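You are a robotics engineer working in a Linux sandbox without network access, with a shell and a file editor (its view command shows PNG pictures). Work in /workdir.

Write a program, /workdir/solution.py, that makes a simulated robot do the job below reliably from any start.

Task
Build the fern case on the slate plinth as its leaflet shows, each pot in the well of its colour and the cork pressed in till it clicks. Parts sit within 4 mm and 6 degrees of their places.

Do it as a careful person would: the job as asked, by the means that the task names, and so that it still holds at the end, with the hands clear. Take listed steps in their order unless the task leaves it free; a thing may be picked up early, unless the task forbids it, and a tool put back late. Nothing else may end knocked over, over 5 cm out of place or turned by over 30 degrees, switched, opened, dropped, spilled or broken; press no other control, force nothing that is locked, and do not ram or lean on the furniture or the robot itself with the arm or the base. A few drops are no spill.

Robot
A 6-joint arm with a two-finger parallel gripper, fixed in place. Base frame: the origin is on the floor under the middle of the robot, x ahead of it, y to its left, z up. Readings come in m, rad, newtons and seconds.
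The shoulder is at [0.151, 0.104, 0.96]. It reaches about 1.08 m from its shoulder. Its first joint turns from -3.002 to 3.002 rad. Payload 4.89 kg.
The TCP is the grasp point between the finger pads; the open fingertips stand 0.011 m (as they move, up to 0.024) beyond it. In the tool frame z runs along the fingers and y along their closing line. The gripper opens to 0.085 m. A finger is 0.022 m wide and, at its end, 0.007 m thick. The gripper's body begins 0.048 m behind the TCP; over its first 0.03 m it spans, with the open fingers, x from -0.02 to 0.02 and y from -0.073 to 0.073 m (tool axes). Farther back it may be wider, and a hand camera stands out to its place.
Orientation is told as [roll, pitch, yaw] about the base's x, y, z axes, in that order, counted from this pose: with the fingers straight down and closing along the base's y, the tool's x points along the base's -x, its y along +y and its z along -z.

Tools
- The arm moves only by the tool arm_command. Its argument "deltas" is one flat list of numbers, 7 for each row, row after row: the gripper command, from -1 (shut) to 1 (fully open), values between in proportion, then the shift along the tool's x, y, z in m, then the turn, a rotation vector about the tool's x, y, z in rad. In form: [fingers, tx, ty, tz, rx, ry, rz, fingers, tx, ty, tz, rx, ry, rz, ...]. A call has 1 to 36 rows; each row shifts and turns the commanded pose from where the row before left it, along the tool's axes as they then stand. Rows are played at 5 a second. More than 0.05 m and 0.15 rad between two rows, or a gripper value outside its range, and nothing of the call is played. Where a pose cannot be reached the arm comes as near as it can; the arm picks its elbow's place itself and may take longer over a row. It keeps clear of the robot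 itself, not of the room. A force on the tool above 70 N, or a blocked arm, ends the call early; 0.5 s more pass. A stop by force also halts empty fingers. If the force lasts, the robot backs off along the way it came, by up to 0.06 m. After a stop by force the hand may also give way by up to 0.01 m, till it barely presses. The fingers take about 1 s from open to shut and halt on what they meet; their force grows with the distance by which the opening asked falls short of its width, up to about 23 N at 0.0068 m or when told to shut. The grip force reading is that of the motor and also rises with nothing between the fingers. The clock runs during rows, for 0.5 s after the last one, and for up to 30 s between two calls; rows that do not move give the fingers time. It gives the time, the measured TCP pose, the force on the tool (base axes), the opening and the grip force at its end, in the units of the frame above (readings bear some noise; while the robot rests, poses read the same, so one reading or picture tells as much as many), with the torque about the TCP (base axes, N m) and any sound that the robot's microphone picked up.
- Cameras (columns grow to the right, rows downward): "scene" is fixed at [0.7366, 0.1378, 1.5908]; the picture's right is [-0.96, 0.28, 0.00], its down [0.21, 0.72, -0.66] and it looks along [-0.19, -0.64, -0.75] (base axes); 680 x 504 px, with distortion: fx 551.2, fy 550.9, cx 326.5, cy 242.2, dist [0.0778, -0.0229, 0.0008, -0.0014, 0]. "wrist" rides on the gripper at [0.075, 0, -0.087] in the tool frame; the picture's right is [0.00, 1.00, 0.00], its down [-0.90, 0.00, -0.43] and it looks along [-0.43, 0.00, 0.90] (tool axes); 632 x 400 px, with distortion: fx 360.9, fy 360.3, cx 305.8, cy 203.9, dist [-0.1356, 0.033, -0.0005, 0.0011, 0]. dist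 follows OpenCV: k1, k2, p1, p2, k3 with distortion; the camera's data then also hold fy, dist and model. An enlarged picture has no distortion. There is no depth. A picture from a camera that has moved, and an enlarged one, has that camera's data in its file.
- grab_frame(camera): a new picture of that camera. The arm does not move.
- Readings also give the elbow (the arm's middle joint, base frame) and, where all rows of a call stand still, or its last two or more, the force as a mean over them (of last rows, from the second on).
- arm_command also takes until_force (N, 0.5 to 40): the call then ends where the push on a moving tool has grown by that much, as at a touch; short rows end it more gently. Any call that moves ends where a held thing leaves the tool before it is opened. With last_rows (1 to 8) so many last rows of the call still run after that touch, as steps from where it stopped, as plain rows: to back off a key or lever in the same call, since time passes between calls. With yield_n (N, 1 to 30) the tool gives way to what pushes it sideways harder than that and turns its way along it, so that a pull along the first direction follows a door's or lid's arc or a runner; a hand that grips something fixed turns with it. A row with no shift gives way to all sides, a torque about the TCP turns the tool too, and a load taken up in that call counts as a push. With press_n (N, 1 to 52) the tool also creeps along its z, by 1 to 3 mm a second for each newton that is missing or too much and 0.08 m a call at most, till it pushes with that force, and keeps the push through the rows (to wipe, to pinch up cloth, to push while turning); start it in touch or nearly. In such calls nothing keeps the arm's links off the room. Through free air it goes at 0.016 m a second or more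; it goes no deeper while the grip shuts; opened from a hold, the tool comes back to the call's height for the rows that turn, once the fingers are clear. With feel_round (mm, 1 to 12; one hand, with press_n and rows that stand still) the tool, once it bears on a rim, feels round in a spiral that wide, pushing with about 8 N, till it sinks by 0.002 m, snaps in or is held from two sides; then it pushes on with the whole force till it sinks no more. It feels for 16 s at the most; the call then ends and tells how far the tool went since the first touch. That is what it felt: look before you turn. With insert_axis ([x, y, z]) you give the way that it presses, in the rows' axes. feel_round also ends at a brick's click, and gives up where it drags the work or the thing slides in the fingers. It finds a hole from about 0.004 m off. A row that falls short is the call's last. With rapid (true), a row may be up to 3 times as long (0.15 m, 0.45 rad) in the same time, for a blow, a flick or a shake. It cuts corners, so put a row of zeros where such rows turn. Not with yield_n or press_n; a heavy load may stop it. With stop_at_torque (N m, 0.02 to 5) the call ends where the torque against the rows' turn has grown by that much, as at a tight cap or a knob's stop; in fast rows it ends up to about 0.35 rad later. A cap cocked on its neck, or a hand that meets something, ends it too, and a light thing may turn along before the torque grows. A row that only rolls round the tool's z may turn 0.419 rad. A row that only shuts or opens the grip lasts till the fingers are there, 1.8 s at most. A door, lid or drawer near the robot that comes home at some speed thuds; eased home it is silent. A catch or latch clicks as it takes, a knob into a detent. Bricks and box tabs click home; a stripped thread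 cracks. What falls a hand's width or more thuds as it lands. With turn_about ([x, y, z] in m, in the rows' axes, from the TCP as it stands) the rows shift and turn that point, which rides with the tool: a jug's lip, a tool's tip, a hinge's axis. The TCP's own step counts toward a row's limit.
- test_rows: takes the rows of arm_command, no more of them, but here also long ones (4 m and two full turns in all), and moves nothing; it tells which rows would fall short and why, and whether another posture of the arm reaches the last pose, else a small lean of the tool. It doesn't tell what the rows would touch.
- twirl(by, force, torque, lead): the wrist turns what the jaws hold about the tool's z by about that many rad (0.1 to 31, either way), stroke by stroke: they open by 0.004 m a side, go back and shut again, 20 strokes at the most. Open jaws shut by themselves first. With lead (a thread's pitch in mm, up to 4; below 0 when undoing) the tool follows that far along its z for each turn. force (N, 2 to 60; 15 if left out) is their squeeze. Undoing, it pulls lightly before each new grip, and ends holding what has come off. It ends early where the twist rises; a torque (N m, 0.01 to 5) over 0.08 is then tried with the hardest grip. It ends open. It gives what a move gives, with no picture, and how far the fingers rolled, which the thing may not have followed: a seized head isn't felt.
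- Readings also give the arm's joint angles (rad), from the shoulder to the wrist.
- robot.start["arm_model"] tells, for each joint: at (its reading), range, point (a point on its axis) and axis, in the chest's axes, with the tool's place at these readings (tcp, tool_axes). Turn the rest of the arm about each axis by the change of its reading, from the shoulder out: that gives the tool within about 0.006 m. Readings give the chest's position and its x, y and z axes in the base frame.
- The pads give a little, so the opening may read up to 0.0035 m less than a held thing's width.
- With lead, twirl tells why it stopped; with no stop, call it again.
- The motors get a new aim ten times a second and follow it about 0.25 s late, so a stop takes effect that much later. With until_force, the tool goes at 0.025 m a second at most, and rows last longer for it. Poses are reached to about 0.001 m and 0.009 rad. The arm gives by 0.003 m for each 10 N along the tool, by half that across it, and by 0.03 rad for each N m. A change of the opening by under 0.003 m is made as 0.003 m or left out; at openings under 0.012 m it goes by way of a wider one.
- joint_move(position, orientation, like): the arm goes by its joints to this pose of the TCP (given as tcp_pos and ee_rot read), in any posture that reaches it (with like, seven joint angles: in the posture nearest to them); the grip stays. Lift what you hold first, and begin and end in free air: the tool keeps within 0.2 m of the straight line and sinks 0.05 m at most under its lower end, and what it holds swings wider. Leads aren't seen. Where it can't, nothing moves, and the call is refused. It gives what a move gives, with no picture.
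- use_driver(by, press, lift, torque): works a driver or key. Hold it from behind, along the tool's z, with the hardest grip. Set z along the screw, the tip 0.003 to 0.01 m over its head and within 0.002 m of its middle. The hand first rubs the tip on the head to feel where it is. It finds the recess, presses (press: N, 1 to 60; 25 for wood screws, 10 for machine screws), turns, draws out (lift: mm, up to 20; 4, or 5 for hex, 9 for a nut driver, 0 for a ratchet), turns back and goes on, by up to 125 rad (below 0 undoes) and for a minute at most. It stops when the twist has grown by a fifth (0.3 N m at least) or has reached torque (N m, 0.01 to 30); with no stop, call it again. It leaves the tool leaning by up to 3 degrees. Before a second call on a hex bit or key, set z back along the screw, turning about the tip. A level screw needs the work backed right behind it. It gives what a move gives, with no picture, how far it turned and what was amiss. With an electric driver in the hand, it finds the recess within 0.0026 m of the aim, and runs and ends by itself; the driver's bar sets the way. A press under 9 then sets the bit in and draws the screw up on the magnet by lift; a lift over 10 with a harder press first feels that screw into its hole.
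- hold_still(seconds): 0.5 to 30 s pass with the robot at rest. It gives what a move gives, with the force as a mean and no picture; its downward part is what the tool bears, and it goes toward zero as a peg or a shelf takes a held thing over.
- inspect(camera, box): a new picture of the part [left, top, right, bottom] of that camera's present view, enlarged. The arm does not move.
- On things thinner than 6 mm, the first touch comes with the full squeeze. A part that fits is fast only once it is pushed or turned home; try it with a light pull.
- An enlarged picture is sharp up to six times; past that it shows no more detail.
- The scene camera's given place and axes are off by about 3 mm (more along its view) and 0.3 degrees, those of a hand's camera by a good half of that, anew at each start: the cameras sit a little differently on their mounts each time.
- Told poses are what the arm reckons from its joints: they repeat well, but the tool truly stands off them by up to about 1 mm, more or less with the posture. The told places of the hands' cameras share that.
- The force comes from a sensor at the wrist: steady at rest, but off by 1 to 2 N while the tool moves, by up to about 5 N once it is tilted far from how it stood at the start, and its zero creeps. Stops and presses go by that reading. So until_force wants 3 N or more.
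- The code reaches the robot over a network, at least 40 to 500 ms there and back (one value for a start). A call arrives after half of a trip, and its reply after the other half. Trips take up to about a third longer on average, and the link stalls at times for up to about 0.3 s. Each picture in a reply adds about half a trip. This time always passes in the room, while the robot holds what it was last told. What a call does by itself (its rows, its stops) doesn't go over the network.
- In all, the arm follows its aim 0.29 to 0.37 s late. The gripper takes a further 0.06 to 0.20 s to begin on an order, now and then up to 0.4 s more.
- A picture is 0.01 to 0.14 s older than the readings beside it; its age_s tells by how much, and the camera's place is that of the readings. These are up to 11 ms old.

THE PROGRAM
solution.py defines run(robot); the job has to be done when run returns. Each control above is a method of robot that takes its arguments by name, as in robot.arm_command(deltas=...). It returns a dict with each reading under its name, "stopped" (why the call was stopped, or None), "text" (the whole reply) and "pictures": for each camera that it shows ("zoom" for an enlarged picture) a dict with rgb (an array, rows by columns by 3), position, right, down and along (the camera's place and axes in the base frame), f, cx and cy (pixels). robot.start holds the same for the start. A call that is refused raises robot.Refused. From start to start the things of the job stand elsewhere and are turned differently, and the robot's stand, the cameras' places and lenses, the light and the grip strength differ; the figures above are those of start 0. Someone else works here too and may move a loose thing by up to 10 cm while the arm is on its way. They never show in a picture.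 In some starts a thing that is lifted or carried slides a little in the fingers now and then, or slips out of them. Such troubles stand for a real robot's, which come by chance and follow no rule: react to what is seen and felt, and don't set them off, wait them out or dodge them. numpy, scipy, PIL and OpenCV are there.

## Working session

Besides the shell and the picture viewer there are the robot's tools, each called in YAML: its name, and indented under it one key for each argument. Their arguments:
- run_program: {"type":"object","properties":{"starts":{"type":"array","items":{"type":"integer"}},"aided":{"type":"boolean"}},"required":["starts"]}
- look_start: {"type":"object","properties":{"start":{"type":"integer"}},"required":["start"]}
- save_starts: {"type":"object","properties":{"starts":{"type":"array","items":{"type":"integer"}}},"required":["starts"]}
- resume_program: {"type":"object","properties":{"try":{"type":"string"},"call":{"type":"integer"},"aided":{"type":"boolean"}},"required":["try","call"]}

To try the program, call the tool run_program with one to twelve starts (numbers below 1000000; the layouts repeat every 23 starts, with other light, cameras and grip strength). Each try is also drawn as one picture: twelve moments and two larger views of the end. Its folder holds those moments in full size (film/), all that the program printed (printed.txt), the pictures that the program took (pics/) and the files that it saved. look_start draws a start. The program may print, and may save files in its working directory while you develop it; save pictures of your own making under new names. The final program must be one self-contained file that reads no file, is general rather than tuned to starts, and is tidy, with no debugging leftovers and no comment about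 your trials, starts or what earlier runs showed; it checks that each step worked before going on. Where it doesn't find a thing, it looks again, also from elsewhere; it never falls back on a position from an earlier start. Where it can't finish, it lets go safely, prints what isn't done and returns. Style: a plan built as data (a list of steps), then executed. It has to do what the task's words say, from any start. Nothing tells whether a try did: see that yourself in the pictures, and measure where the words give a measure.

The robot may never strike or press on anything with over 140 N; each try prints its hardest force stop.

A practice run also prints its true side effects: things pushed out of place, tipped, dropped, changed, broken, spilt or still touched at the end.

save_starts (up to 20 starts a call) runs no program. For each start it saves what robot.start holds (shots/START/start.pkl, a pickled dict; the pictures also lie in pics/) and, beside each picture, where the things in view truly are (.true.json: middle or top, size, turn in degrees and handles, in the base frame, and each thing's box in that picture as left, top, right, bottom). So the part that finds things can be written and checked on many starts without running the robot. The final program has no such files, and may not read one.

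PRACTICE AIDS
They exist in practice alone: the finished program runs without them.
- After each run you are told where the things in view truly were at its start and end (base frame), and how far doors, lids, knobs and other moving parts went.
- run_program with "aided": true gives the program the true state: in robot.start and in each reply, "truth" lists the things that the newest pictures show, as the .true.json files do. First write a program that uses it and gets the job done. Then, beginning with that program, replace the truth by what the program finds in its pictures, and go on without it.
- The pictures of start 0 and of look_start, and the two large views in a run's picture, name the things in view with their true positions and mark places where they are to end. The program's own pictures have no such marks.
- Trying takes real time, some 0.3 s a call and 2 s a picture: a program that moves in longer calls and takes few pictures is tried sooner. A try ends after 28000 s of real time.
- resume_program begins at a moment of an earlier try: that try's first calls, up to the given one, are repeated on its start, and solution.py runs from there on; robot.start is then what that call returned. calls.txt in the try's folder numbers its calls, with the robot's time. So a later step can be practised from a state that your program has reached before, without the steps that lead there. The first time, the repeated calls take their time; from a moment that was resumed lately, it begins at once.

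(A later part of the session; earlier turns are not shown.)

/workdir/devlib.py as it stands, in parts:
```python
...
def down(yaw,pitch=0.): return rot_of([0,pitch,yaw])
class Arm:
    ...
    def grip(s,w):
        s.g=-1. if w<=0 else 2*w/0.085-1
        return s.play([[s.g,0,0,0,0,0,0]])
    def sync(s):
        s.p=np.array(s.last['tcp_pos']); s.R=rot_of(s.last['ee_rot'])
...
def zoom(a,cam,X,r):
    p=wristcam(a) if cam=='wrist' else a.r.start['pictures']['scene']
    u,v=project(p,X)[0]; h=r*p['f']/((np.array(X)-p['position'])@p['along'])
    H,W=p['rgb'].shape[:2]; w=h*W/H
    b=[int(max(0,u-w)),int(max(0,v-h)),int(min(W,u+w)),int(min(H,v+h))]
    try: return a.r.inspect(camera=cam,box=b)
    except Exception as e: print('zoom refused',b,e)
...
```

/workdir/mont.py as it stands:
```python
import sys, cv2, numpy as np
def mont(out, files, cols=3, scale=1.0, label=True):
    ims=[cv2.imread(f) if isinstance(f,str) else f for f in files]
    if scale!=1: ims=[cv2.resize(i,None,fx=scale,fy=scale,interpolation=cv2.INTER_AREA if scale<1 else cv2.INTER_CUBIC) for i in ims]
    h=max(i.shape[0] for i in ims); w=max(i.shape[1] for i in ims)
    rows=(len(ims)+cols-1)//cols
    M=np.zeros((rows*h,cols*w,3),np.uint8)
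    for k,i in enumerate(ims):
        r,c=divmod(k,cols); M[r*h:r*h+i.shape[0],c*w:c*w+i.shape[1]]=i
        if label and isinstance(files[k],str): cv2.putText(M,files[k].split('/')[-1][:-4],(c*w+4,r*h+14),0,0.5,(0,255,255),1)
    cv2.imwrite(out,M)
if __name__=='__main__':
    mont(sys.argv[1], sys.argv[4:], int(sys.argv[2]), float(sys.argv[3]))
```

View /workdir/tmp/a.png

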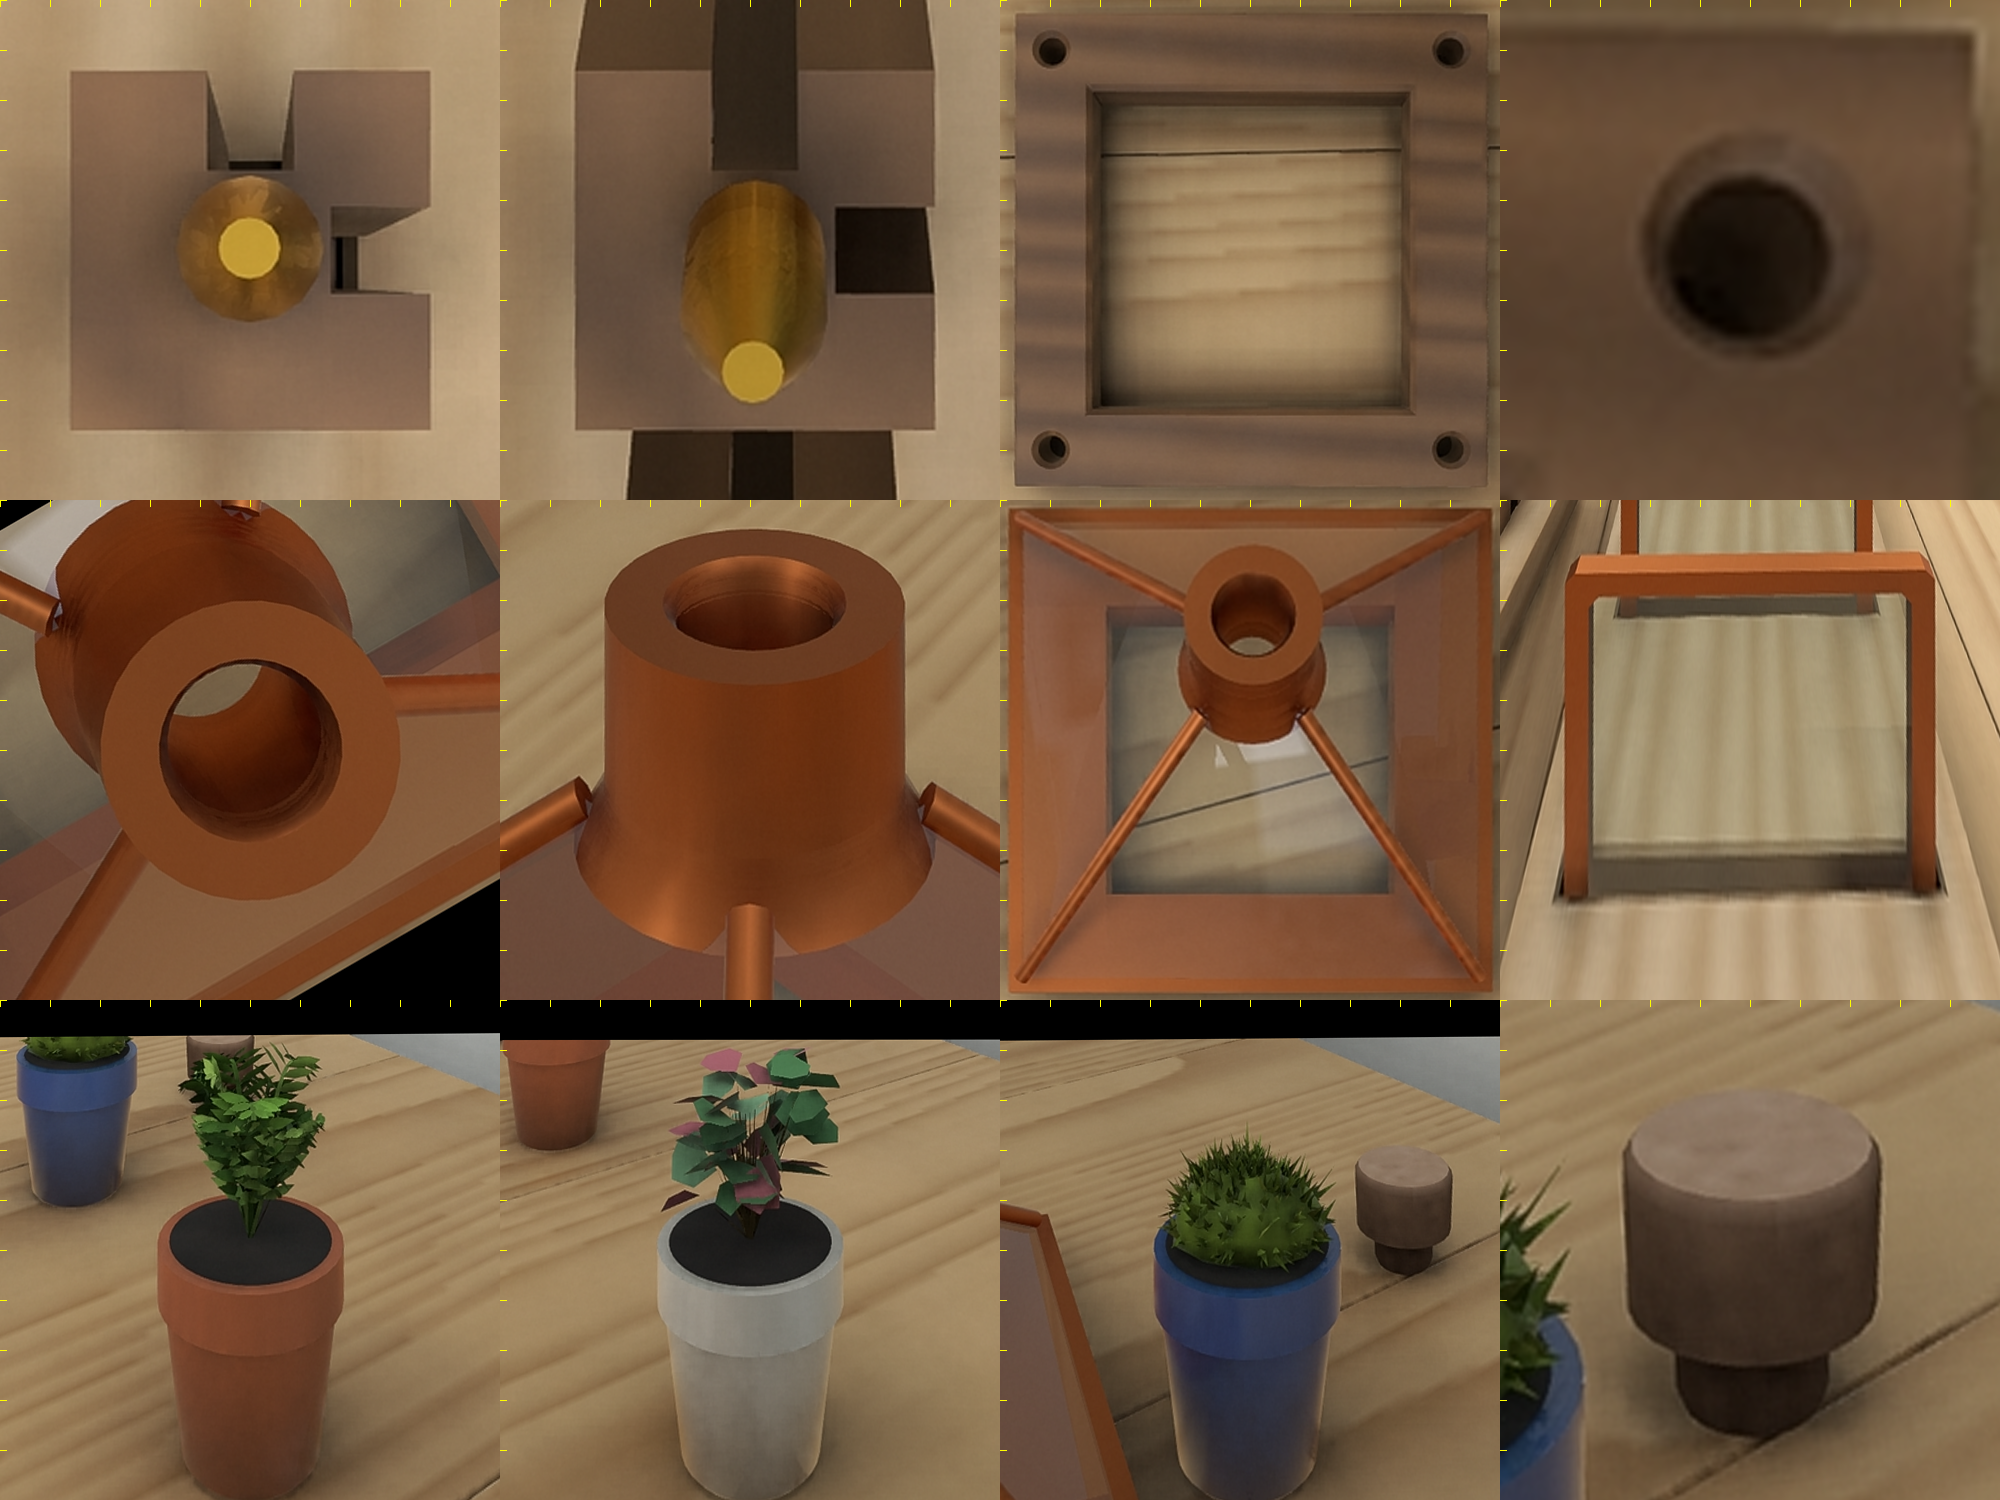

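```bash
cd /workdir; cat > solution.py <<'EOF'
import sys; sys.path.insert(0,'/workdir')
from devlib import *
def run(robot):
    a=Arm(robot)
    def go(p,R=None,g=None,**k):
        a.go(p,R,g,**k); a.sync()
    def exact():
        w=robot.inspect(camera='wrist',box=[200,100,400,300])['pictures']['zoom']
        print('   cam',w['position'],w['right'],w['down'],w['along'])
    go([0.45,-0.3,1.05])
    S=robot.start['pictures']['scene']['position']
    p=np.array([0.55,-0.40,1.05])
    go(p,down(-1.9))
    for w in (0.085,0.045,0.018,0):
        a.grip(w); zoom(a,'scene',p+[0,0,0.03],0.075); robot.grab_frame(camera='wrist')
    a.grip(0.04)
    # post
    c=np.array([0.578,-0.2736,0.87]); y=np.radians(-58.15)
    go([c[0],c[1],1.0],down(y)); go([c[0],c[1],0.93]); go(c); go(c); a.grip(0); robot.grab_frame(camera='wrist')
    go(c+[0,0,0.05],step=0.01); print(robot.hold_still(seconds=1)['mean force'])
    robot.grab_frame(camera='wrist'); zoom(a,'wrist',a.p-[0,0,0.11],0.02)
    go([c[0],c[1],1.04]); go([0.62,-0.45,1.0]);  zoom(a,'scene',a.p-[0,0,0.11],0.03); zoom(a,'scene',a.p-[0,0,0.05],0.08)
    exact()
    for d in (0.0003,0.0003,0.0003,-0.0003,-0.0003,-0.0003,0.001,-0.001):
        a.go(a.p+[d,0,0]); exact()
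    for d in (0.002,0.002,-0.002,-0.002):
        a.go(a.p,Rot.from_rotvec([d,0,0]).as_matrix()@a.R); exact()
    a.sync()
    go([c[0],c[1],1.04],down(y)); go(c+[0,0,0.03]);go(c+[0,0,0.03],down(y)); go(c-[0,0,0.004],until_force=6,step=0.004); print(a.last['text']); a.grip(0.04); go(c+[0,0,0.12])
    # pane
    c=np.array([0.7368,-0.3408,0.85]); y=np.radians(-49)
    a.grip(0.025)
    go([c[0],c[1],1.0],down(y)); go([c[0],c[1],0.9]); go(c); go(c); robot.grab_frame(camera='wrist'); a.grip(0); 
    go(c+[0,0,0.05],step=0.01); print(robot.hold_still(seconds=1)['mean force'])
    go([c[0],c[1],1.04]); go([0.62,-0.45,1.0]); robot.grab_frame(camera='wrist'); robot.inspect(camera='wrist',box=[230,0,390,110]); zoom(a,'scene',a.p-[0,0,0.045],0.07)
    go(a.p,down(-0.2)); zoom(a,'scene',a.p-[0,0,0.045],0.07)
    go(a.p,down(-1.75)); zoom(a,'scene',a.p-[0,0,0.045],0.07)
    go([c[0],c[1],1.04],down(y)); go(c+[0,0,0.03]);go(c+[0,0,0.03],down(y)); go(c-[0,0,0.004],until_force=6,step=0.004); print(a.last['text']); a.grip(0.025); go(c+[0,0,0.12])
    # frame
    y=np.radians(-46.14); c=np.array([0.386,-0.539,0.767])+0.0592*np.array([-np.sin(y),np.cos(y),0])
    a.grip(0.05); go([c[0],c[1],0.97],down(y)); go(c+[0,0,0.05]); robot.grab_frame(camera='wrist'); go(c,step=0.01); go(c); a.grip(0)
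    go(c+[0,0,0.05],step=0.01); print(robot.hold_still(seconds=1)['text']); robot.grab_frame(camera='wrist'); zoom(a,'scene',a.p-[0.04,0.04,0.02],0.09)
    go(c-[0,0,0.004],until_force=6,step=0.004); a.grip(0.05); go(c+[0,0,0.2])
    # roof
    t=[t for t in robot.grab_frame(camera='scene')['truth'] if t['name']=='glazed roof'][0]; print(t)
    c=np.array([*t['centre'][:2],0.822]); go(c+[0,0,0.12],down(-1.05)); a.grip(0.06)
    t=[t for t in robot.grab_frame(camera='wrist')['truth'] if t['name']=='glazed roof'][0]; print(t)
    c=np.array([*t['centre'][:2],0.822]); go(c+[0,0,0.06]); go(c,step=0.01); go(c); a.grip(0)
    go(c+[0,0,0.05],step=0.01); print(robot.hold_still(seconds=1)['text']); robot.grab_frame(camera='wrist')
    go(c+[0,0,0.15]); go([0.55,-0.45,1.1]); go(a.p,Rot.from_rotvec([1.0,0,0]).as_matrix()@down(-1.57)); zoom(a,'scene',a.p+a.R@[0,0,0.06],0.09); robot.grab_frame(camera='wrist')
    go(a.p,down(-1.05)); go(c+[0,0,0.15]);  go(c+[0,0,0.03]); go(c-[0,0,0.004],until_force=6,step=0.004); a.grip(0.06); go(c+[0,0,0.2])
EOF
```

```text
(no output)
```

run_program:
  starts: [0]
  aided: true

```text
start 0: the program ran to its end; ended at 159 s after 120 calls; force stops 0; side effects: none; picture: runs/005_start0/film.png
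truly, at the start (base frame, m): slate plinth middle [0.641, -0.497, 0.755], turned 73.0 degrees; fern pot middle [0.314, -0.705, 0.778], turned -166.0 degrees; nerve plant pot middle [0.223, -0.572, 0.778], turned 168.0 degrees; moss pot middle [0.384, -0.801, 0.769], turned 151.0 degrees; corner post middle [0.704, -0.194, 0.819], turned -58.0 degrees; corner post middle [0.662, -0.22, 0.819], turned -148.0 degrees; corner post middle [0.619, -0.247, 0.819], turned -148.0 degrees; corner post middle [0.577, -0.273, 0.819], turned 122.0 degrees; clear pane middle [0.835, -0.252, 0.803], turned -49.0 degrees; clear pane middle [0.802, -0.281, 0.803], turned -49.0 degrees; clear pane middle [0.769, -0.311, 0.803], turned -49.0 degrees; clear pane middle [0.736, -0.34, 0.803], turned -49.0 degrees; oak frame middle [0.385, -0.539, 0.748], turned -136.0 degrees; glazed roof middle [0.516, -0.716, 0.78], turned -150.0 degrees; vent cork middle [0.352, -0.875, 0.753], turned -35.0 degrees; post holder middle [0.641, -0.233, 0.753], turned -148.0 degrees
truly, at the end (base frame, m): slate plinth middle [0.641, -0.497, 0.755], turned 73.0 degrees; fern pot middle [0.314, -0.705, 0.778], turned -166.0 degrees; nerve plant pot middle [0.223, -0.572, 0.778], turned 168.0 degrees; moss pot middle [0.384, -0.801, 0.769], turned 151.0 degrees; corner post middle [0.704, -0.194, 0.819], turned -58.0 degrees; corner post middle [0.662, -0.22, 0.819], turned -148.0 degrees; corner post middle [0.619, -0.247, 0.819], turned -148.0 degrees; corner post middle [0.577, -0.272, 0.819], turned 121.0 degrees; clear pane middle [0.835, -0.252, 0.803], turned -49.0 degrees; clear pane middle [0.802, -0.281, 0.803], turned -49.0 degrees; clear pane middle [0.769, -0.311, 0.803], turned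 -49.0 degrees; clear pane middle [0.734, -0.341, 0.803], turned -49.0 degrees; oak frame middle [0.385, -0.538, 0.748], turned -136.0 degrees; glazed roof middle [0.515, -0.715, 0.78], turned -150.0 degrees; vent cork middle [0.352, -0.875, 0.753], turned -35.0 degrees; fern case leaflet middle [0.835, -0.695, 0.873], turned -137.0 degrees
] F [0.8, -0.1, -0.2] T [0.04, 0.1, 0.02] w 0.0335 22.9 None pics [] t 134.2 real 0.8
cmd [ 0.516 -0.716  0.872] [-0.003  0.007 -1.044] -> [0.516, -0.7152, 0.8722] [-0.003, 0.007, -1.044] F [0.5, -0.1, -2.8] T [0.02, 0.08, 0.01] w 0.0335 22.7 None pics [] t 136.1 real 1.3
t: 137.9
tcp_pos: [0.516, -0.7153, 0.8721]
ee_rot: [-0.003, 0.007, -1.044]
force: [0.4, 0.2, -2.2]
mean force: [0.37, 0.32, -2.39]
ft_torque: [-0.04, 0.07, 0.0]
grip_width: 0.0335
grip_force: 22.9
joint angles: [-1.161, 0.99, 0.0, 0.782, 1.765, 1.574, -0.115]
elbow: [0.2079, -0.323, 1.193]
chest position: [0.0001, -0.0001, 0.9598]
chest axes: [[1.0, 0.0, 0.0], [0.0, 1.0, 0.0], [0.0, 0.0, 1.0]]
cmd [ 0.516 -0.716  0.972] [-0.003  0.007 -1.044] -> [0.516, -0.7156, 0.9718] [-0.003, 0.009, -1.044] F [0.9, 0.8, -2.6] T [-0.14, 0.12, 0.01] w 0.0335 23.4 None pics [] t 139.8 real 1.1
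cmd [ 0.55 -0.45  1.1 ] [-0.003  0.009 -1.044] -> [0.5501, -0.4501, 1.0991] [-0.003, 0.007, -1.045] F [0.3, 0.4, -2.4] T [-0.04, 0.04, 0.01] w 0.0335 22.9 None pics [] t 142.3 real 2.3
cmd [ 0.5501 -0.4501  1.0991] [ 1.000e-03  1.000e+00 -1.569e+00] -> [0.5505, -0.4509, 1.099] [0.04, 0.906, -1.505] F [0.4, -0.5, -1.2] T [-0.01, -0.02, 0.14] w 0.0332 23.1 None pics [] t 145.3 real 1.8
cmd [ 0.5505 -0.4509  1.099 ] [ 0.    0.   -1.05] -> [0.55, -0.4488, 1.0991] [0.0, 0.012, -1.045] F [0.2, 0.3, -2.1] T [-0.01, 0.08, 0.02] w 0.0332 22.9 None pics [] t 148.9 real 1.5
cmd [ 0.516 -0.716  0.972] [ 0.     0.012 -1.045] -> [0.5158, -0.7166, 0.9725] [0.005, 0.009, -1.046] F [0.1, 0.1, -1.8] T [0.01, 0.03, 0.03] w 0.0332 22.6 None pics [] t 151.4 real 2.0
cmd [ 0.516 -0.716  0.852] [ 0.005  0.009 -1.046] -> [0.5161, -0.7165, 0.8511] [0.005, 0.007, -1.046] F [0.0, 0.7, -2.2] T [-0.06, 0.0, 0.02] w 0.0332 22.6 None pics [] t 153.1 real 1.1
cmd [ 0.516 -0.716  0.818] [ 0.005  0.007 -1.046] -> [0.5157, -0.716, 0.8255] [0.007, 0.007, -1.045] F [0.0, -0.5, 0.2] T [0.03, 0.03, 0.02] w 0.0327 23.2 stopped in row 9: the force on the tool changed by as much as was asked; the commanded pose now lies on the row's line, as far along as the tool got pics [] t 155.8 real 1.4
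cmd [ 0.5157 -0.716   0.8255] [ 0.007  0.007 -1.045] -> [0.5157, -0.716, 0.8255] [0.007, 0.007, -1.045] F [0.2, 0.1, -0.8] T [0.0, 0.03, 0.01] w 0.0605 0.1 None pics [] t 157.3 real 0.6
cmd [ 0.516 -0.716  1.022] [ 0.007  0.007 -1.045] -> [0.5173, -0.7153, 1.0215] [-0.002, 0.007, -1.045] F [0.5, 0.5, -0.6] T [-0.06, 0.07, 0.0] w 0.0605 0.0 None pics [] t 159.2 real 1.4
```

```bash
cd /workdir; P=runs/005_start0/pics; grep -v "^elbow\|^chest\|^joint" runs/005_start0/printed.txt | sed 's/pics \[\].*//; s/stopped in row.*asked/TOUCH/' | cut -c1-175 | sed -n 3,112p; ls $P/*.png | xargs -n1 basename | tr '\n' ' '
```

```text
cmd [ 0.5497 -0.3998  1.0501] [-0.004  0.    -1.902] -> [0.5498, -0.3997, 1.0499] [-0.002, 0.0, -1.9] F [0.0, 0.1, -0.4] T [0.0, -0.01, 0.01] w 0.0853 0.0 None 
cmd [ 0.5497 -0.3998  1.0501] [-0.004  0.    -1.902] -> [0.5498, -0.3997, 1.0499] [-0.002, 0.0, -1.9] F [0.0, 0.2, -0.4] T [-0.02, -0.01, 0.01] w 0.0451 0.1 None 
cmd [ 0.5497 -0.3998  1.0501] [-0.004  0.    -1.902] -> [0.5498, -0.3997, 1.0499] [-0.002, 0.0, -1.9] F [-0.1, 0.2, -0.2] T [-0.03, -0.02, 0.02] w 0.0181 0.0 None 
cmd [ 0.5497 -0.3998  1.0501] [-0.004  0.    -1.902] -> [0.5497, -0.3997, 1.0499] [-0.002, 0.0, -1.9] F [-0.1, 0.0, -0.4] T [0.01, -0.03, 0.01] w 0.0 17.5 None 
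cmd [ 0.5497 -0.3998  1.0501] [-0.004  0.    -1.902] -> [0.5498, -0.3997, 1.0499] [-0.002, 0.0, -1.9] F [0.2, -0.1, -0.3] T [0.01, 0.02, 0.01] w 0.04 0.1 None 
cmd [ 0.578  -0.2736  1.    ] [ 0.     0.    -1.015] -> [0.5777, -0.2733, 0.9998] [0.0, -0.004, -1.01] F [-0.3, 0.6, 0.2] T [-0.07, -0.05, 0.01] w 0.04 0.2 None 
cmd [ 0.578  -0.2736  0.93  ] [ 0.    -0.004 -1.01 ] -> [0.578, -0.274, 0.9295] [0.0, -0.002, -1.012] F [-0.4, -0.1, 0.3] T [0.01, -0.06, 0.02] w 0.04 0.0 None 
cmd [ 0.578  -0.2736  0.87  ] [ 0.    -0.002 -1.012] -> [0.5782, -0.2741, 0.8701] [0.0, -0.002, -1.012] F [0.3, 0.1, 0.0] T [-0.02, 0.05, 0.01] w 0.04 0.1 None 
cmd [ 0.578  -0.2736  0.87  ] [ 0.    -0.002 -1.012] -> [0.5782, -0.2741, 0.8703] [0.0, -0.002, -1.012] F [0.2, 0.4, 0.3] T [-0.05, 0.04, 0.01] w 0.04 0.1 None 
cmd [ 0.5782 -0.2741  0.8703] [ 0.    -0.002 -1.012] -> [0.5782, -0.2741, 0.8703] [0.0, -0.002, -1.012] F [-0.1, 0.6, 0.3] T [-0.09, 0.04, 0.01] w 0.0181 22.7 None 
cmd [ 0.578  -0.2736  0.92  ] [ 0.    -0.002 -1.012] -> [0.5775, -0.2729, 0.9197] [0.0, -0.002, -1.012] F [-0.1, 0.1, -0.4] T [-0.01, -0.01, 0.0] w 0.0181 22.5 None 
[-0.38, 0.08, -0.33]
cmd [ 0.578  -0.2736  1.04  ] [ 0.    -0.002 -1.012] -> [0.5776, -0.2738, 1.0399] [0.0, -0.002, -1.012] F [-0.4, 0.0, -0.7] T [0.0, -0.05, 0.0] w 0.0181 22.7 None 
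cmd [ 0.62 -0.45  1.  ] [ 0.    -0.002 -1.012] -> [0.6201, -0.4504, 1.0013] [0.002, -0.003, -1.012] F [-0.3, 0.6, -0.4] T [-0.07, -0.04, 0.0] w 0.0181 22.9 None 
   cam [ 0.5812 -0.3868  1.0881] [ 8.487e-01  5.288e-01 -6.000e-04] [ 0.477  -0.7652  0.4324] [ 0.2283 -0.3673 -0.9017]
cmd [ 0.6204 -0.4504  1.0013] [ 0.002 -0.003 -1.012] -> [0.6201, -0.4501, 1.0008] [0.0, -0.002, -1.012] F [-0.4, 0.4, -0.6] T [-0.05, -0.03, 0.01] w 0.0181 22.7 None 
   cam [ 0.5812 -0.3867  1.0881] [ 8.487e-01  5.288e-01 -6.000e-04] [ 0.477  -0.7651  0.4325] [ 0.2283 -0.3673 -0.9016]
cmd [ 0.6207 -0.4504  1.0013] [ 0.002 -0.003 -1.012] -> [0.621, -0.4502, 1.0005] [0.0, -0.002, -1.012] F [-0.2, 0.5, -0.4] T [-0.06, -0.01, 0.01] w 0.0181 23.2 None 
   cam [ 0.5823 -0.3868  1.0878] [ 8.488e-01  5.286e-01 -1.000e-04] [ 0.4767 -0.7653  0.4326] [ 0.2286 -0.3672 -0.9016]
cmd [ 0.621  -0.4504  1.0013] [ 0.002 -0.003 -1.012] -> [0.621, -0.4502, 1.0006] [0.0, -0.002, -1.012] F [0.0, 0.4, -0.3] T [-0.06, 0.02, 0.0] w 0.0181 22.6 None 
   cam [ 0.5823 -0.3868  1.0879] [ 8.488e-01  5.286e-01 -1.000e-04] [ 0.4767 -0.7653  0.4326] [ 0.2286 -0.3672 -0.9016]
cmd [ 0.6207 -0.4504  1.0013] [ 0.002 -0.003 -1.012] -> [0.621, -0.4502, 1.0006] [0.0, -0.002, -1.012] F [0.0, 0.4, -0.6] T [-0.06, 0.01, 0.0] w 0.0181 22.6 None 
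   cam [ 0.5823 -0.3868  1.0879] [ 8.488e-01  5.286e-01 -1.000e-04] [ 0.4767 -0.7653  0.4326] [ 0.2286 -0.3673 -0.9016]
cmd [ 0.6204 -0.4504  1.0013] [ 0.002 -0.003 -1.012] -> [0.621, -0.4502, 1.0006] [0.0, -0.002, -1.012] F [-0.1, 0.3, -0.6] T [-0.04, -0.01, 0.0] w 0.0181 22.7 None 
   cam [ 0.5823 -0.3868  1.0879] [ 8.488e-01  5.286e-01 -1.000e-04] [ 0.4767 -0.7653  0.4326] [ 0.2286 -0.3673 -0.9016]
cmd [ 0.6201 -0.4504  1.0013] [ 0.002 -0.003 -1.012] -> [0.6199, -0.4503, 1.0008] [0.0, -0.002, -1.012] F [0.3, 0.7, -0.5] T [-0.09, 0.06, 0.01] w 0.0181 22.3 None 
   cam [ 0.5813 -0.3867  1.088 ] [ 8.488e-01  5.286e-01 -3.000e-04] [ 0.4768 -0.7654  0.4323] [ 0.2284 -0.3671 -0.9017]
cmd [ 0.6211 -0.4504  1.0013] [ 0.002 -0.003 -1.012] -> [0.6211, -0.4503, 1.0004] [0.0, -0.002, -1.012] F [-0.2, 0.3, -0.6] T [-0.02, -0.03, 0.01] w 0.0181 22.8 None 
   cam [ 0.5824 -0.3869  1.0879] [ 8.489e-01  5.287e-01 -4.000e-04] [ 0.4768 -0.7653  0.4324] [ 0.2283 -0.3673 -0.9017]
cmd [ 0.6201 -0.4504  1.0013] [ 0.002 -0.003 -1.012] -> [0.62, -0.4503, 1.0006] [0.0, -0.002, -1.012] F [0.0, 0.1, -0.4] T [-0.02, -0.01, 0.0] w 0.0181 22.4 None 
   cam [ 0.5814 -0.3868  1.0877] [ 8.487e-01  5.288e-01 -5.000e-04] [ 0.4771 -0.7652  0.4322] [ 0.2282 -0.3671 -0.9017]
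cmd [ 0.6201 -0.4504  1.0013] [ 3.000e-03 -1.000e-03 -1.012e+00] -> [0.62, -0.4503, 1.0005] [0.0, -0.002, -1.012] F [-0.2, 0.2, -0.6] T [-0.03, -0.02, 0.01] w 0.0181 22.9 None
   cam [ 0.5814 -0.3868  1.0877] [ 8.487e-01  5.288e-01 -5.000e-04] [ 0.4771 -0.7652  0.4322] [ 0.2282 -0.3671 -0.9017]
cmd [ 0.6201 -0.4504  1.0013] [ 0.004  0.    -1.012] -> [0.62, -0.4503, 1.0005] [0.0, -0.002, -1.012] F [0.0, 0.0, -0.4] T [-0.01, 0.0, 0.0] w 0.0181 22.8 None 
   cam [ 0.5814 -0.3868  1.0877] [ 8.487e-01  5.288e-01 -5.000e-04] [ 0.4772 -0.7652  0.4322] [ 0.2282 -0.367  -0.9017]
cmd [ 0.6201 -0.4504  1.0013] [ 3.000e-03 -1.000e-03 -1.012e+00] -> [0.62, -0.4503, 1.0005] [0.0, -0.002, -1.012] F [-0.1, 0.1, -0.5] T [-0.01, -0.01, 0.01] w 0.0181 22.4 None
   cam [ 0.5814 -0.3868  1.0877] [ 8.487e-01  5.288e-01 -5.000e-04] [ 0.4771 -0.7652  0.4322] [ 0.2282 -0.367  -0.9017]
cmd [ 0.6201 -0.4504  1.0013] [ 0.002 -0.003 -1.012] -> [0.6201, -0.4503, 1.0005] [0.0, -0.002, -1.012] F [-0.1, 0.1, -0.3] T [0.0, -0.02, 0.01] w 0.0181 23.1 None 
   cam [ 0.5814 -0.3868  1.0877] [ 8.487e-01  5.288e-01 -5.000e-04] [ 0.4771 -0.7652  0.4322] [ 0.2282 -0.367  -0.9017]
cmd [ 0.578  -0.2736  1.04  ] [ 0.     0.    -1.015] -> [0.5782, -0.273, 1.0396] [0.0, -0.002, -1.012] F [-0.2, 0.4, -0.6] T [-0.06, -0.03, 0.0] w 0.0181 22.9 None 
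cmd [ 0.578  -0.2736  0.9   ] [ 0.    -0.002 -1.012] -> [0.5783, -0.2733, 0.9002] [0.0, -0.003, -1.012] F [0.4, 0.5, -0.1] T [-0.06, 0.06, 0.02] w 0.0181 22.6 None 
cmd [ 0.578  -0.2736  0.9   ] [ 0.     0.    -1.015] -> [0.5781, -0.2744, 0.9004] [0.0, -0.002, -1.021] F [0.3, 0.6, 0.1] T [-0.1, 0.05, 0.01] w 0.0181 22.9 None 
cmd [ 0.578  -0.2736  0.866 ] [ 0.    -0.002 -1.021] -> [0.5774, -0.2736, 0.8704] [0.0, -0.002, -1.021] F [0.2, 0.6, 0.1] T [-0.09, 0.02, 0.02] w 0.0181 23.2 TOUCH; the comman
t: 60.8
tcp_pos: [0.5774, -0.2736, 0.8704]
ee_rot: [0.0, -0.002, -1.021]
force: [0.2, 0.6, 0.1]
ft_torque: [-0.09, 0.02, 0.02]
grip_width: 0.0181
grip_force: 23.2
TOUCH; the commanded pose now lies on the row's line, as far along as the tool got
cmd [ 0.5774 -0.2736  0.8704] [ 0.    -0.002 -1.021] -> [0.5774, -0.2736, 0.8704] [0.0, -0.002, -1.021] F [0.0, 0.6, 0.3] T [-0.08, -0.01, 0.01] w 0.0405 0.0 None 
cmd [ 0.578  -0.2736  0.99  ] [ 0.    -0.002 -1.021] -> [0.5777, -0.2734, 0.99] [0.002, -0.003, -1.021] F [0.3, 0.2, -0.2] T [-0.02, 0.04, -0.01] w 0.0405 0.1 None 
cmd [ 0.5777 -0.2734  0.99  ] [ 0.002 -0.003 -1.021] -> [0.5777, -0.2736, 0.9897] [0.0, -0.002, -1.021] F [0.2, 0.3, 0.0] T [-0.04, 0.03, -0.02] w 0.0251 0.1 None 
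cmd [ 0.7368 -0.3408  1.    ] [ 0.     0.    -0.855] -> [0.7377, -0.3403, 0.9986] [-0.003, 0.002, -0.857] F [0.1, 0.0, -0.4] T [0.0, 0.0, 0.01] w 0.0251 0.0 None 
cmd [ 0.7368 -0.3408  0.9   ] [-0.003  0.002 -0.857] -> [0.7362, -0.3411, 0.9008] [-0.002, 0.0, -0.857] F [0.4, 0.3, 0.0] T [-0.05, 0.06, 0.0] w 0.0251 0.1 None 
cmd [ 0.7368 -0.3408  0.85  ] [-0.002  0.    -0.857] -> [0.7371, -0.3408, 0.8499] [-0.002, 0.0, -0.857] F [0.2, 0.8, 0.1] T [-0.13, 0.04, 0.0] w 0.0251 0.1 None 
cmd [ 0.7368 -0.3408  0.85  ] [-0.002  0.    -0.857] -> [0.737, -0.3408, 0.8501] [-0.002, -0.002, -0.857] F [-0.2, 0.7, 0.1] T [-0.1, -0.03, 0.01] w 0.0251 0.0 None 
cmd [ 0.737  -0.3408  0.8501] [-0.002 -0.002 -0.857] -> [0.737, -0.3407, 0.85] [-0.002, -0.002, -0.857] F [0.0, 0.4, 0.1] T [-0.06, 0.01, 0.01] w 0.0032 17.7 None 
cmd [ 0.7368 -0.3408  0.9   ] [-0.002 -0.002 -0.857] -> [0.7367, -0.3406, 0.9002] [-0.002, -0.002, -0.857] F [-0.2, 0.4, -0.8] T [-0.06, -0.02, -0.01] w 0.0032 18.3 None 
[0.01, 0.25, -0.92]
cmd [ 0.7368 -0.3408  1.04  ] [-0.002 -0.002 -0.857] -> [0.737, -0.3415, 1.0396] [-0.002, 0.0, -0.857] F [0.2, 0.2, -1.0] T [-0.04, 0.01, 0.0] w 0.0032 18.1 None 
cmd [ 0.62 -0.45  1.  ] [-0.002  0.    -0.857] -> [0.6203, -0.4509, 1.0006] [-0.002, -0.002, -0.857] F [0.5, 0.7, -0.9] T [-0.11, 0.06, 0.01] w 0.0032 17.8 None 
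cmd [ 0.6203 -0.4509  1.0006] [ 0.   0.  -0.2] -> [0.6205, -0.4503, 0.9994] [0.002, 0.007, -0.195] F [0.0, 0.4, -0.5] T [-0.05, 0.01, 0.01] w 0.0032 18.2 None 
cmd [ 0.6205 -0.4503  0.9994] [ 0.    0.   -1.75] -> [0.6207, -0.4504, 0.9999] [0.005, 0.0, -1.751] F [-0.1, 0.3, -0.7] T [-0.03, 0.0, 0.0] w 0.0032 18.4 None 
cmd [ 0.7368 -0.3408  1.04  ] [ 0.     0.    -0.855] -> [0.7363, -0.3408, 1.0405] [0.0, 0.0, -0.853] F [0.2, 0.2, -0.4] T [-0.02, 0.01, 0.01] w 0.0032 18.0 None 
cmd [ 0.7368 -0.3408  0.88  ] [ 0.     0.    -0.853] -> [0.7375, -0.3404, 0.8801] [0.0, 0.0, -0.855] F [0.4, 0.5, -0.4] T [-0.06, 0.06, 0.01] w 0.0032 19.0 None 
cmd [ 0.7368 -0.3408  0.88  ] [ 0.     0.    -0.855] -> [0.7362, -0.341, 0.879] [0.0, 0.0, -0.855] F [0.2, 0.2, -0.4] T [-0.02, 0.02, 0.01] w 0.0032 18.1 None 
cmd [ 0.7368 -0.3408  0.846 ] [ 0.     0.    -0.855] -> [0.737, -0.3402, 0.8502] [0.0, 0.0, -0.853] F [-0.3, 0.2, 0.1] T [-0.05, -0.03, 0.02] w 0.0032 17.8 TOUCH; the commande
t: 96.4
tcp_pos: [0.737, -0.3402, 0.8502]
ee_rot: [0.0, 0.0, -0.853]
force: [-0.3, 0.2, 0.1]
ft_torque: [-0.05, -0.03, 0.02]
grip_width: 0.0032
grip_force: 17.8
TOUCH; the commanded pose now lies on the row's line, as far along as the tool got
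cmd [ 0.737  -0.3402  0.8502] [ 0.     0.    -0.853] -> [0.737, -0.3403, 0.8502] [0.0, 0.0, -0.853] F [-0.2, 0.2, 0.5] T [-0.04, -0.04, 0.01] w 0.0248 0.1 None 
cmd [ 0.7368 -0.3408  0.97  ] [ 0.     0.    -0.853] -> [0.7364, -0.3415, 0.9701] [0.0, -0.001, -0.853] F [0.1, 0.3, -0.4] T [-0.06, 0.03, -0.01] w 0.0248 0.1 None 
cmd [ 0.7364 -0.3415  0.9701] [ 0.    -0.001 -0.853] -> [0.7365, -0.3416, 0.9701] [0.0, 0.0, -0.853] F [0.3, 0.8, -0.3] T [-0.11, 0.03, 0.0] w 0.05 0.2 None 
cmd [ 0.4287 -0.498   0.97  ] [ 0.     0.    -0.805] -> [0.4278, -0.497, 0.9695] [0.004, 0.002, -0.81] F [-0.1, -0.1, -0.4] T [0.01, 0.01, -0.01] w 0.05 0.1 None 
cmd [ 0.4287 -0.498   0.817 ] [ 0.004  0.002 -0.81 ] -> [0.4287, -0.4978, 0.8173] [0.002, 0.004, -0.81] F [0.5, 0.2, 0.1] T [-0.02, 0.08, 0.01] w 0.05 0.2 None 
cmd [ 0.4287 -0.498   0.767 ] [ 0.002  0.004 -0.81 ] -> [0.429, -0.4982, 0.7669] [0.002, 0.004, -0.81] F [0.2, 0.1, 0.0] T [-0.03, 0.03, 0.01] w 0.05 0.0 None 
cmd [ 0.4287 -0.498   0.767 ] [ 0.002  0.004 -0.81 ] -> [0.429, -0.4982, 0.7672] [0.002, 0.002, -0.81] F [0.7, 0.4, -0.2] T [-0.06, 0.09, 0.02] w 0.05 0.1 None 
cmd [ 0.429  -0.4982  0.7672] [ 0.002  0.002 -0.81 ] -> [0.4283, -0.4984, 0.7673] [0.002, 0.002, -0.81] F [0.5, 0.5, -0.2] T [-0.13, 0.11, -0.05] w 0.0227 23.0 None 
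cmd [ 0.4287 -0.498   0.817 ] [ 0.002  0.002 -0.81 ] -> [0.4283, -0.498, 0.8169] [0.004, 0.004, -0.81] F [0.1, 0.6, -1.6] T [-0.04, -0.04, 0.0] w 0.0227 22.1 None 
t: 114.5
tcp_pos: [0.4283, -0.4979, 0.8174]
ee_rot: [0.004, 0.004, -0.81]
force: [-0.1, -0.2, -1.7]
mean force: [0.13, 0.04, -1.55]
ft_torque: [0.08, -0.06, -0.01]
grip_width: 0.0227
grip_force: 23.2
cmd [ 0.4287 -0.498   0.763 ] [ 0.004  0.004 -0.81 ] -> [0.4281, -0.4978, 0.7673] [0.002, 0.002, -0.81] F [-0.3, 0.6, 3.5] T [0.32, 0.09, -0.01] w 0.0227 22.5 TOUCH; the comma
cmd [ 0.4281 -0.4978  0.7673] [ 0.002  0.002 -0.81 ] -> [0.4281, -0.4978, 0.7672] [0.002, 0.002, -0.81] F [0.0, -0.1, 0.5] T [0.02, 0.0, 0.02] w 0.0505 0.1 None 
cmd [ 0.4287 -0.498   0.967 ] [ 0.002  0.002 -0.81 ] -> [0.4288, -0.4972, 0.9674] [0.002, 0.0, -0.81] F [0.5, 0.1, -0.1] T [-0.02, 0.08, 0.0] w 0.0505 0.0 None 
{'name': 'glazed roof', 'centre': [0.516, -0.716, 0.78], 'size': [0.144, 0.144, 0.08], 'yaw': -150.0, 'tilt': 0, 'foot_top_z': [0.74, 0.82]}
cmd [ 0.516 -0.716  0.942] [ 0.    0.   -1.05] -> [0.5158, -0.7165, 0.9396] [-0.003, 0.01, -1.045] F [0.5, 0.1, -0.3] T [-0.03, 0.06, 0.0] w 0.0505 0.0 None 
cmd [ 0.5158 -0.7165  0.9396] [-0.003  0.01  -1.045] -> [0.5157, -0.7165, 0.9399] [-0.003, 0.007, -1.044] F [0.1, 0.2, -0.5] T [-0.04, 0.02, 0.0] w 0.0605 0.0 None 
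{'name': 'glazed roof', 'centre': [0.516, -0.716, 0.78], 'size': [0.144, 0.144, 0.08], 'yaw': -150.0, 'tilt': 0, 'foot_top_z': [0.74, 0.82]}
cmd [ 0.516 -0.716  0.882] [-0.003  0.01  -1.045] -> [0.5172, -0.7166, 0.8828] [-0.003, 0.007, -1.045] F [0.2, 0.3, 0.4] T [-0.03, 0.03, 0.01] w 0.0605 0.1 None 
cmd [ 0.516 -0.716  0.822] [-0.003  0.007 -1.045] -> [0.5151, -0.7161, 0.8217] [-0.003, 0.007, -1.045] F [0.5, 0.4, 0.2] T [-0.07, 0.08, 0.02] w 0.0605 0.1 None 
cmd [ 0.516 -0.716  0.822] [-0.003  0.007 -1.045] -> [0.5164, -0.7164, 0.8222] [-0.003, 0.007, -1.044] F [0.4, -0.1, 0.2] T [0.01, 0.06, 0.02] w 0.0605 0.1 None 
cmd [ 0.5164 -0.7164  0.8222] [-0.003  0.007 -1.044] -> [0.5163, -0.7164, 0.8223] [-0.003, 0.007, -1.045] F [0.8, -0.1, -0.2] T [0.04, 0.1, 0.02] w 0.0335 22.9 None 
cmd [ 0.516 -0.716  0.872] [-0.003  0.007 -1.044] -> [0.516, -0.7152, 0.8722] [-0.003, 0.007, -1.044] F [0.5, -0.1, -2.8] T [0.02, 0.08, 0.01] w 0.0335 22.7 None 
t: 137.9
tcp_pos: [0.516, -0.7153, 0.8721]
ee_rot: [-0.003, 0.007, -1.044]
force: [0.4, 0.2, -2.2]
000_scene.png 000_wrist.png 005_zoom.png 006_wrist.png 008_zoom.png 009_wrist.png 012_zoom.png 013_wrist.png 015_zoom.png 016_wrist.png 025_wrist.png 029_wrist.png 030_zoom.png 033_zoom.png 034_zoom.png 036_zoom.png 038_zoom.png 040_zoom.png 042_zoom.png 045_zoom.png 047_zoom.png 049_zoom.png 052_zoom.png 054_zoom.png 056_zoom.png 058_zoom.png 061_zoom.png 063_zoom.png 078_wrist.png 086_wrist.png 087_zoom.png 088_zoom.png 090_zoom.png 093_zoom.png 106_wrist.png 113_wrist.png 114_zoom.png 119_scene.png 122_wrist.png 130_wrist.png 135_zoom.png 136_wrist.png 
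```

```bash
cd /workdir; P=runs/005_start0/pics; python3 mont.py tmp/a.png 4 0.75 $P/{005_zoom,008_zoom,012_zoom,015_zoom,025_wrist,029_wrist,030_zoom,033_zoom,086_wrist,087_zoom,088_zoom,090_zoom,113_wrist,114_zoom,130_wrist,135_zoom}.png
```

```text
(no output)
```

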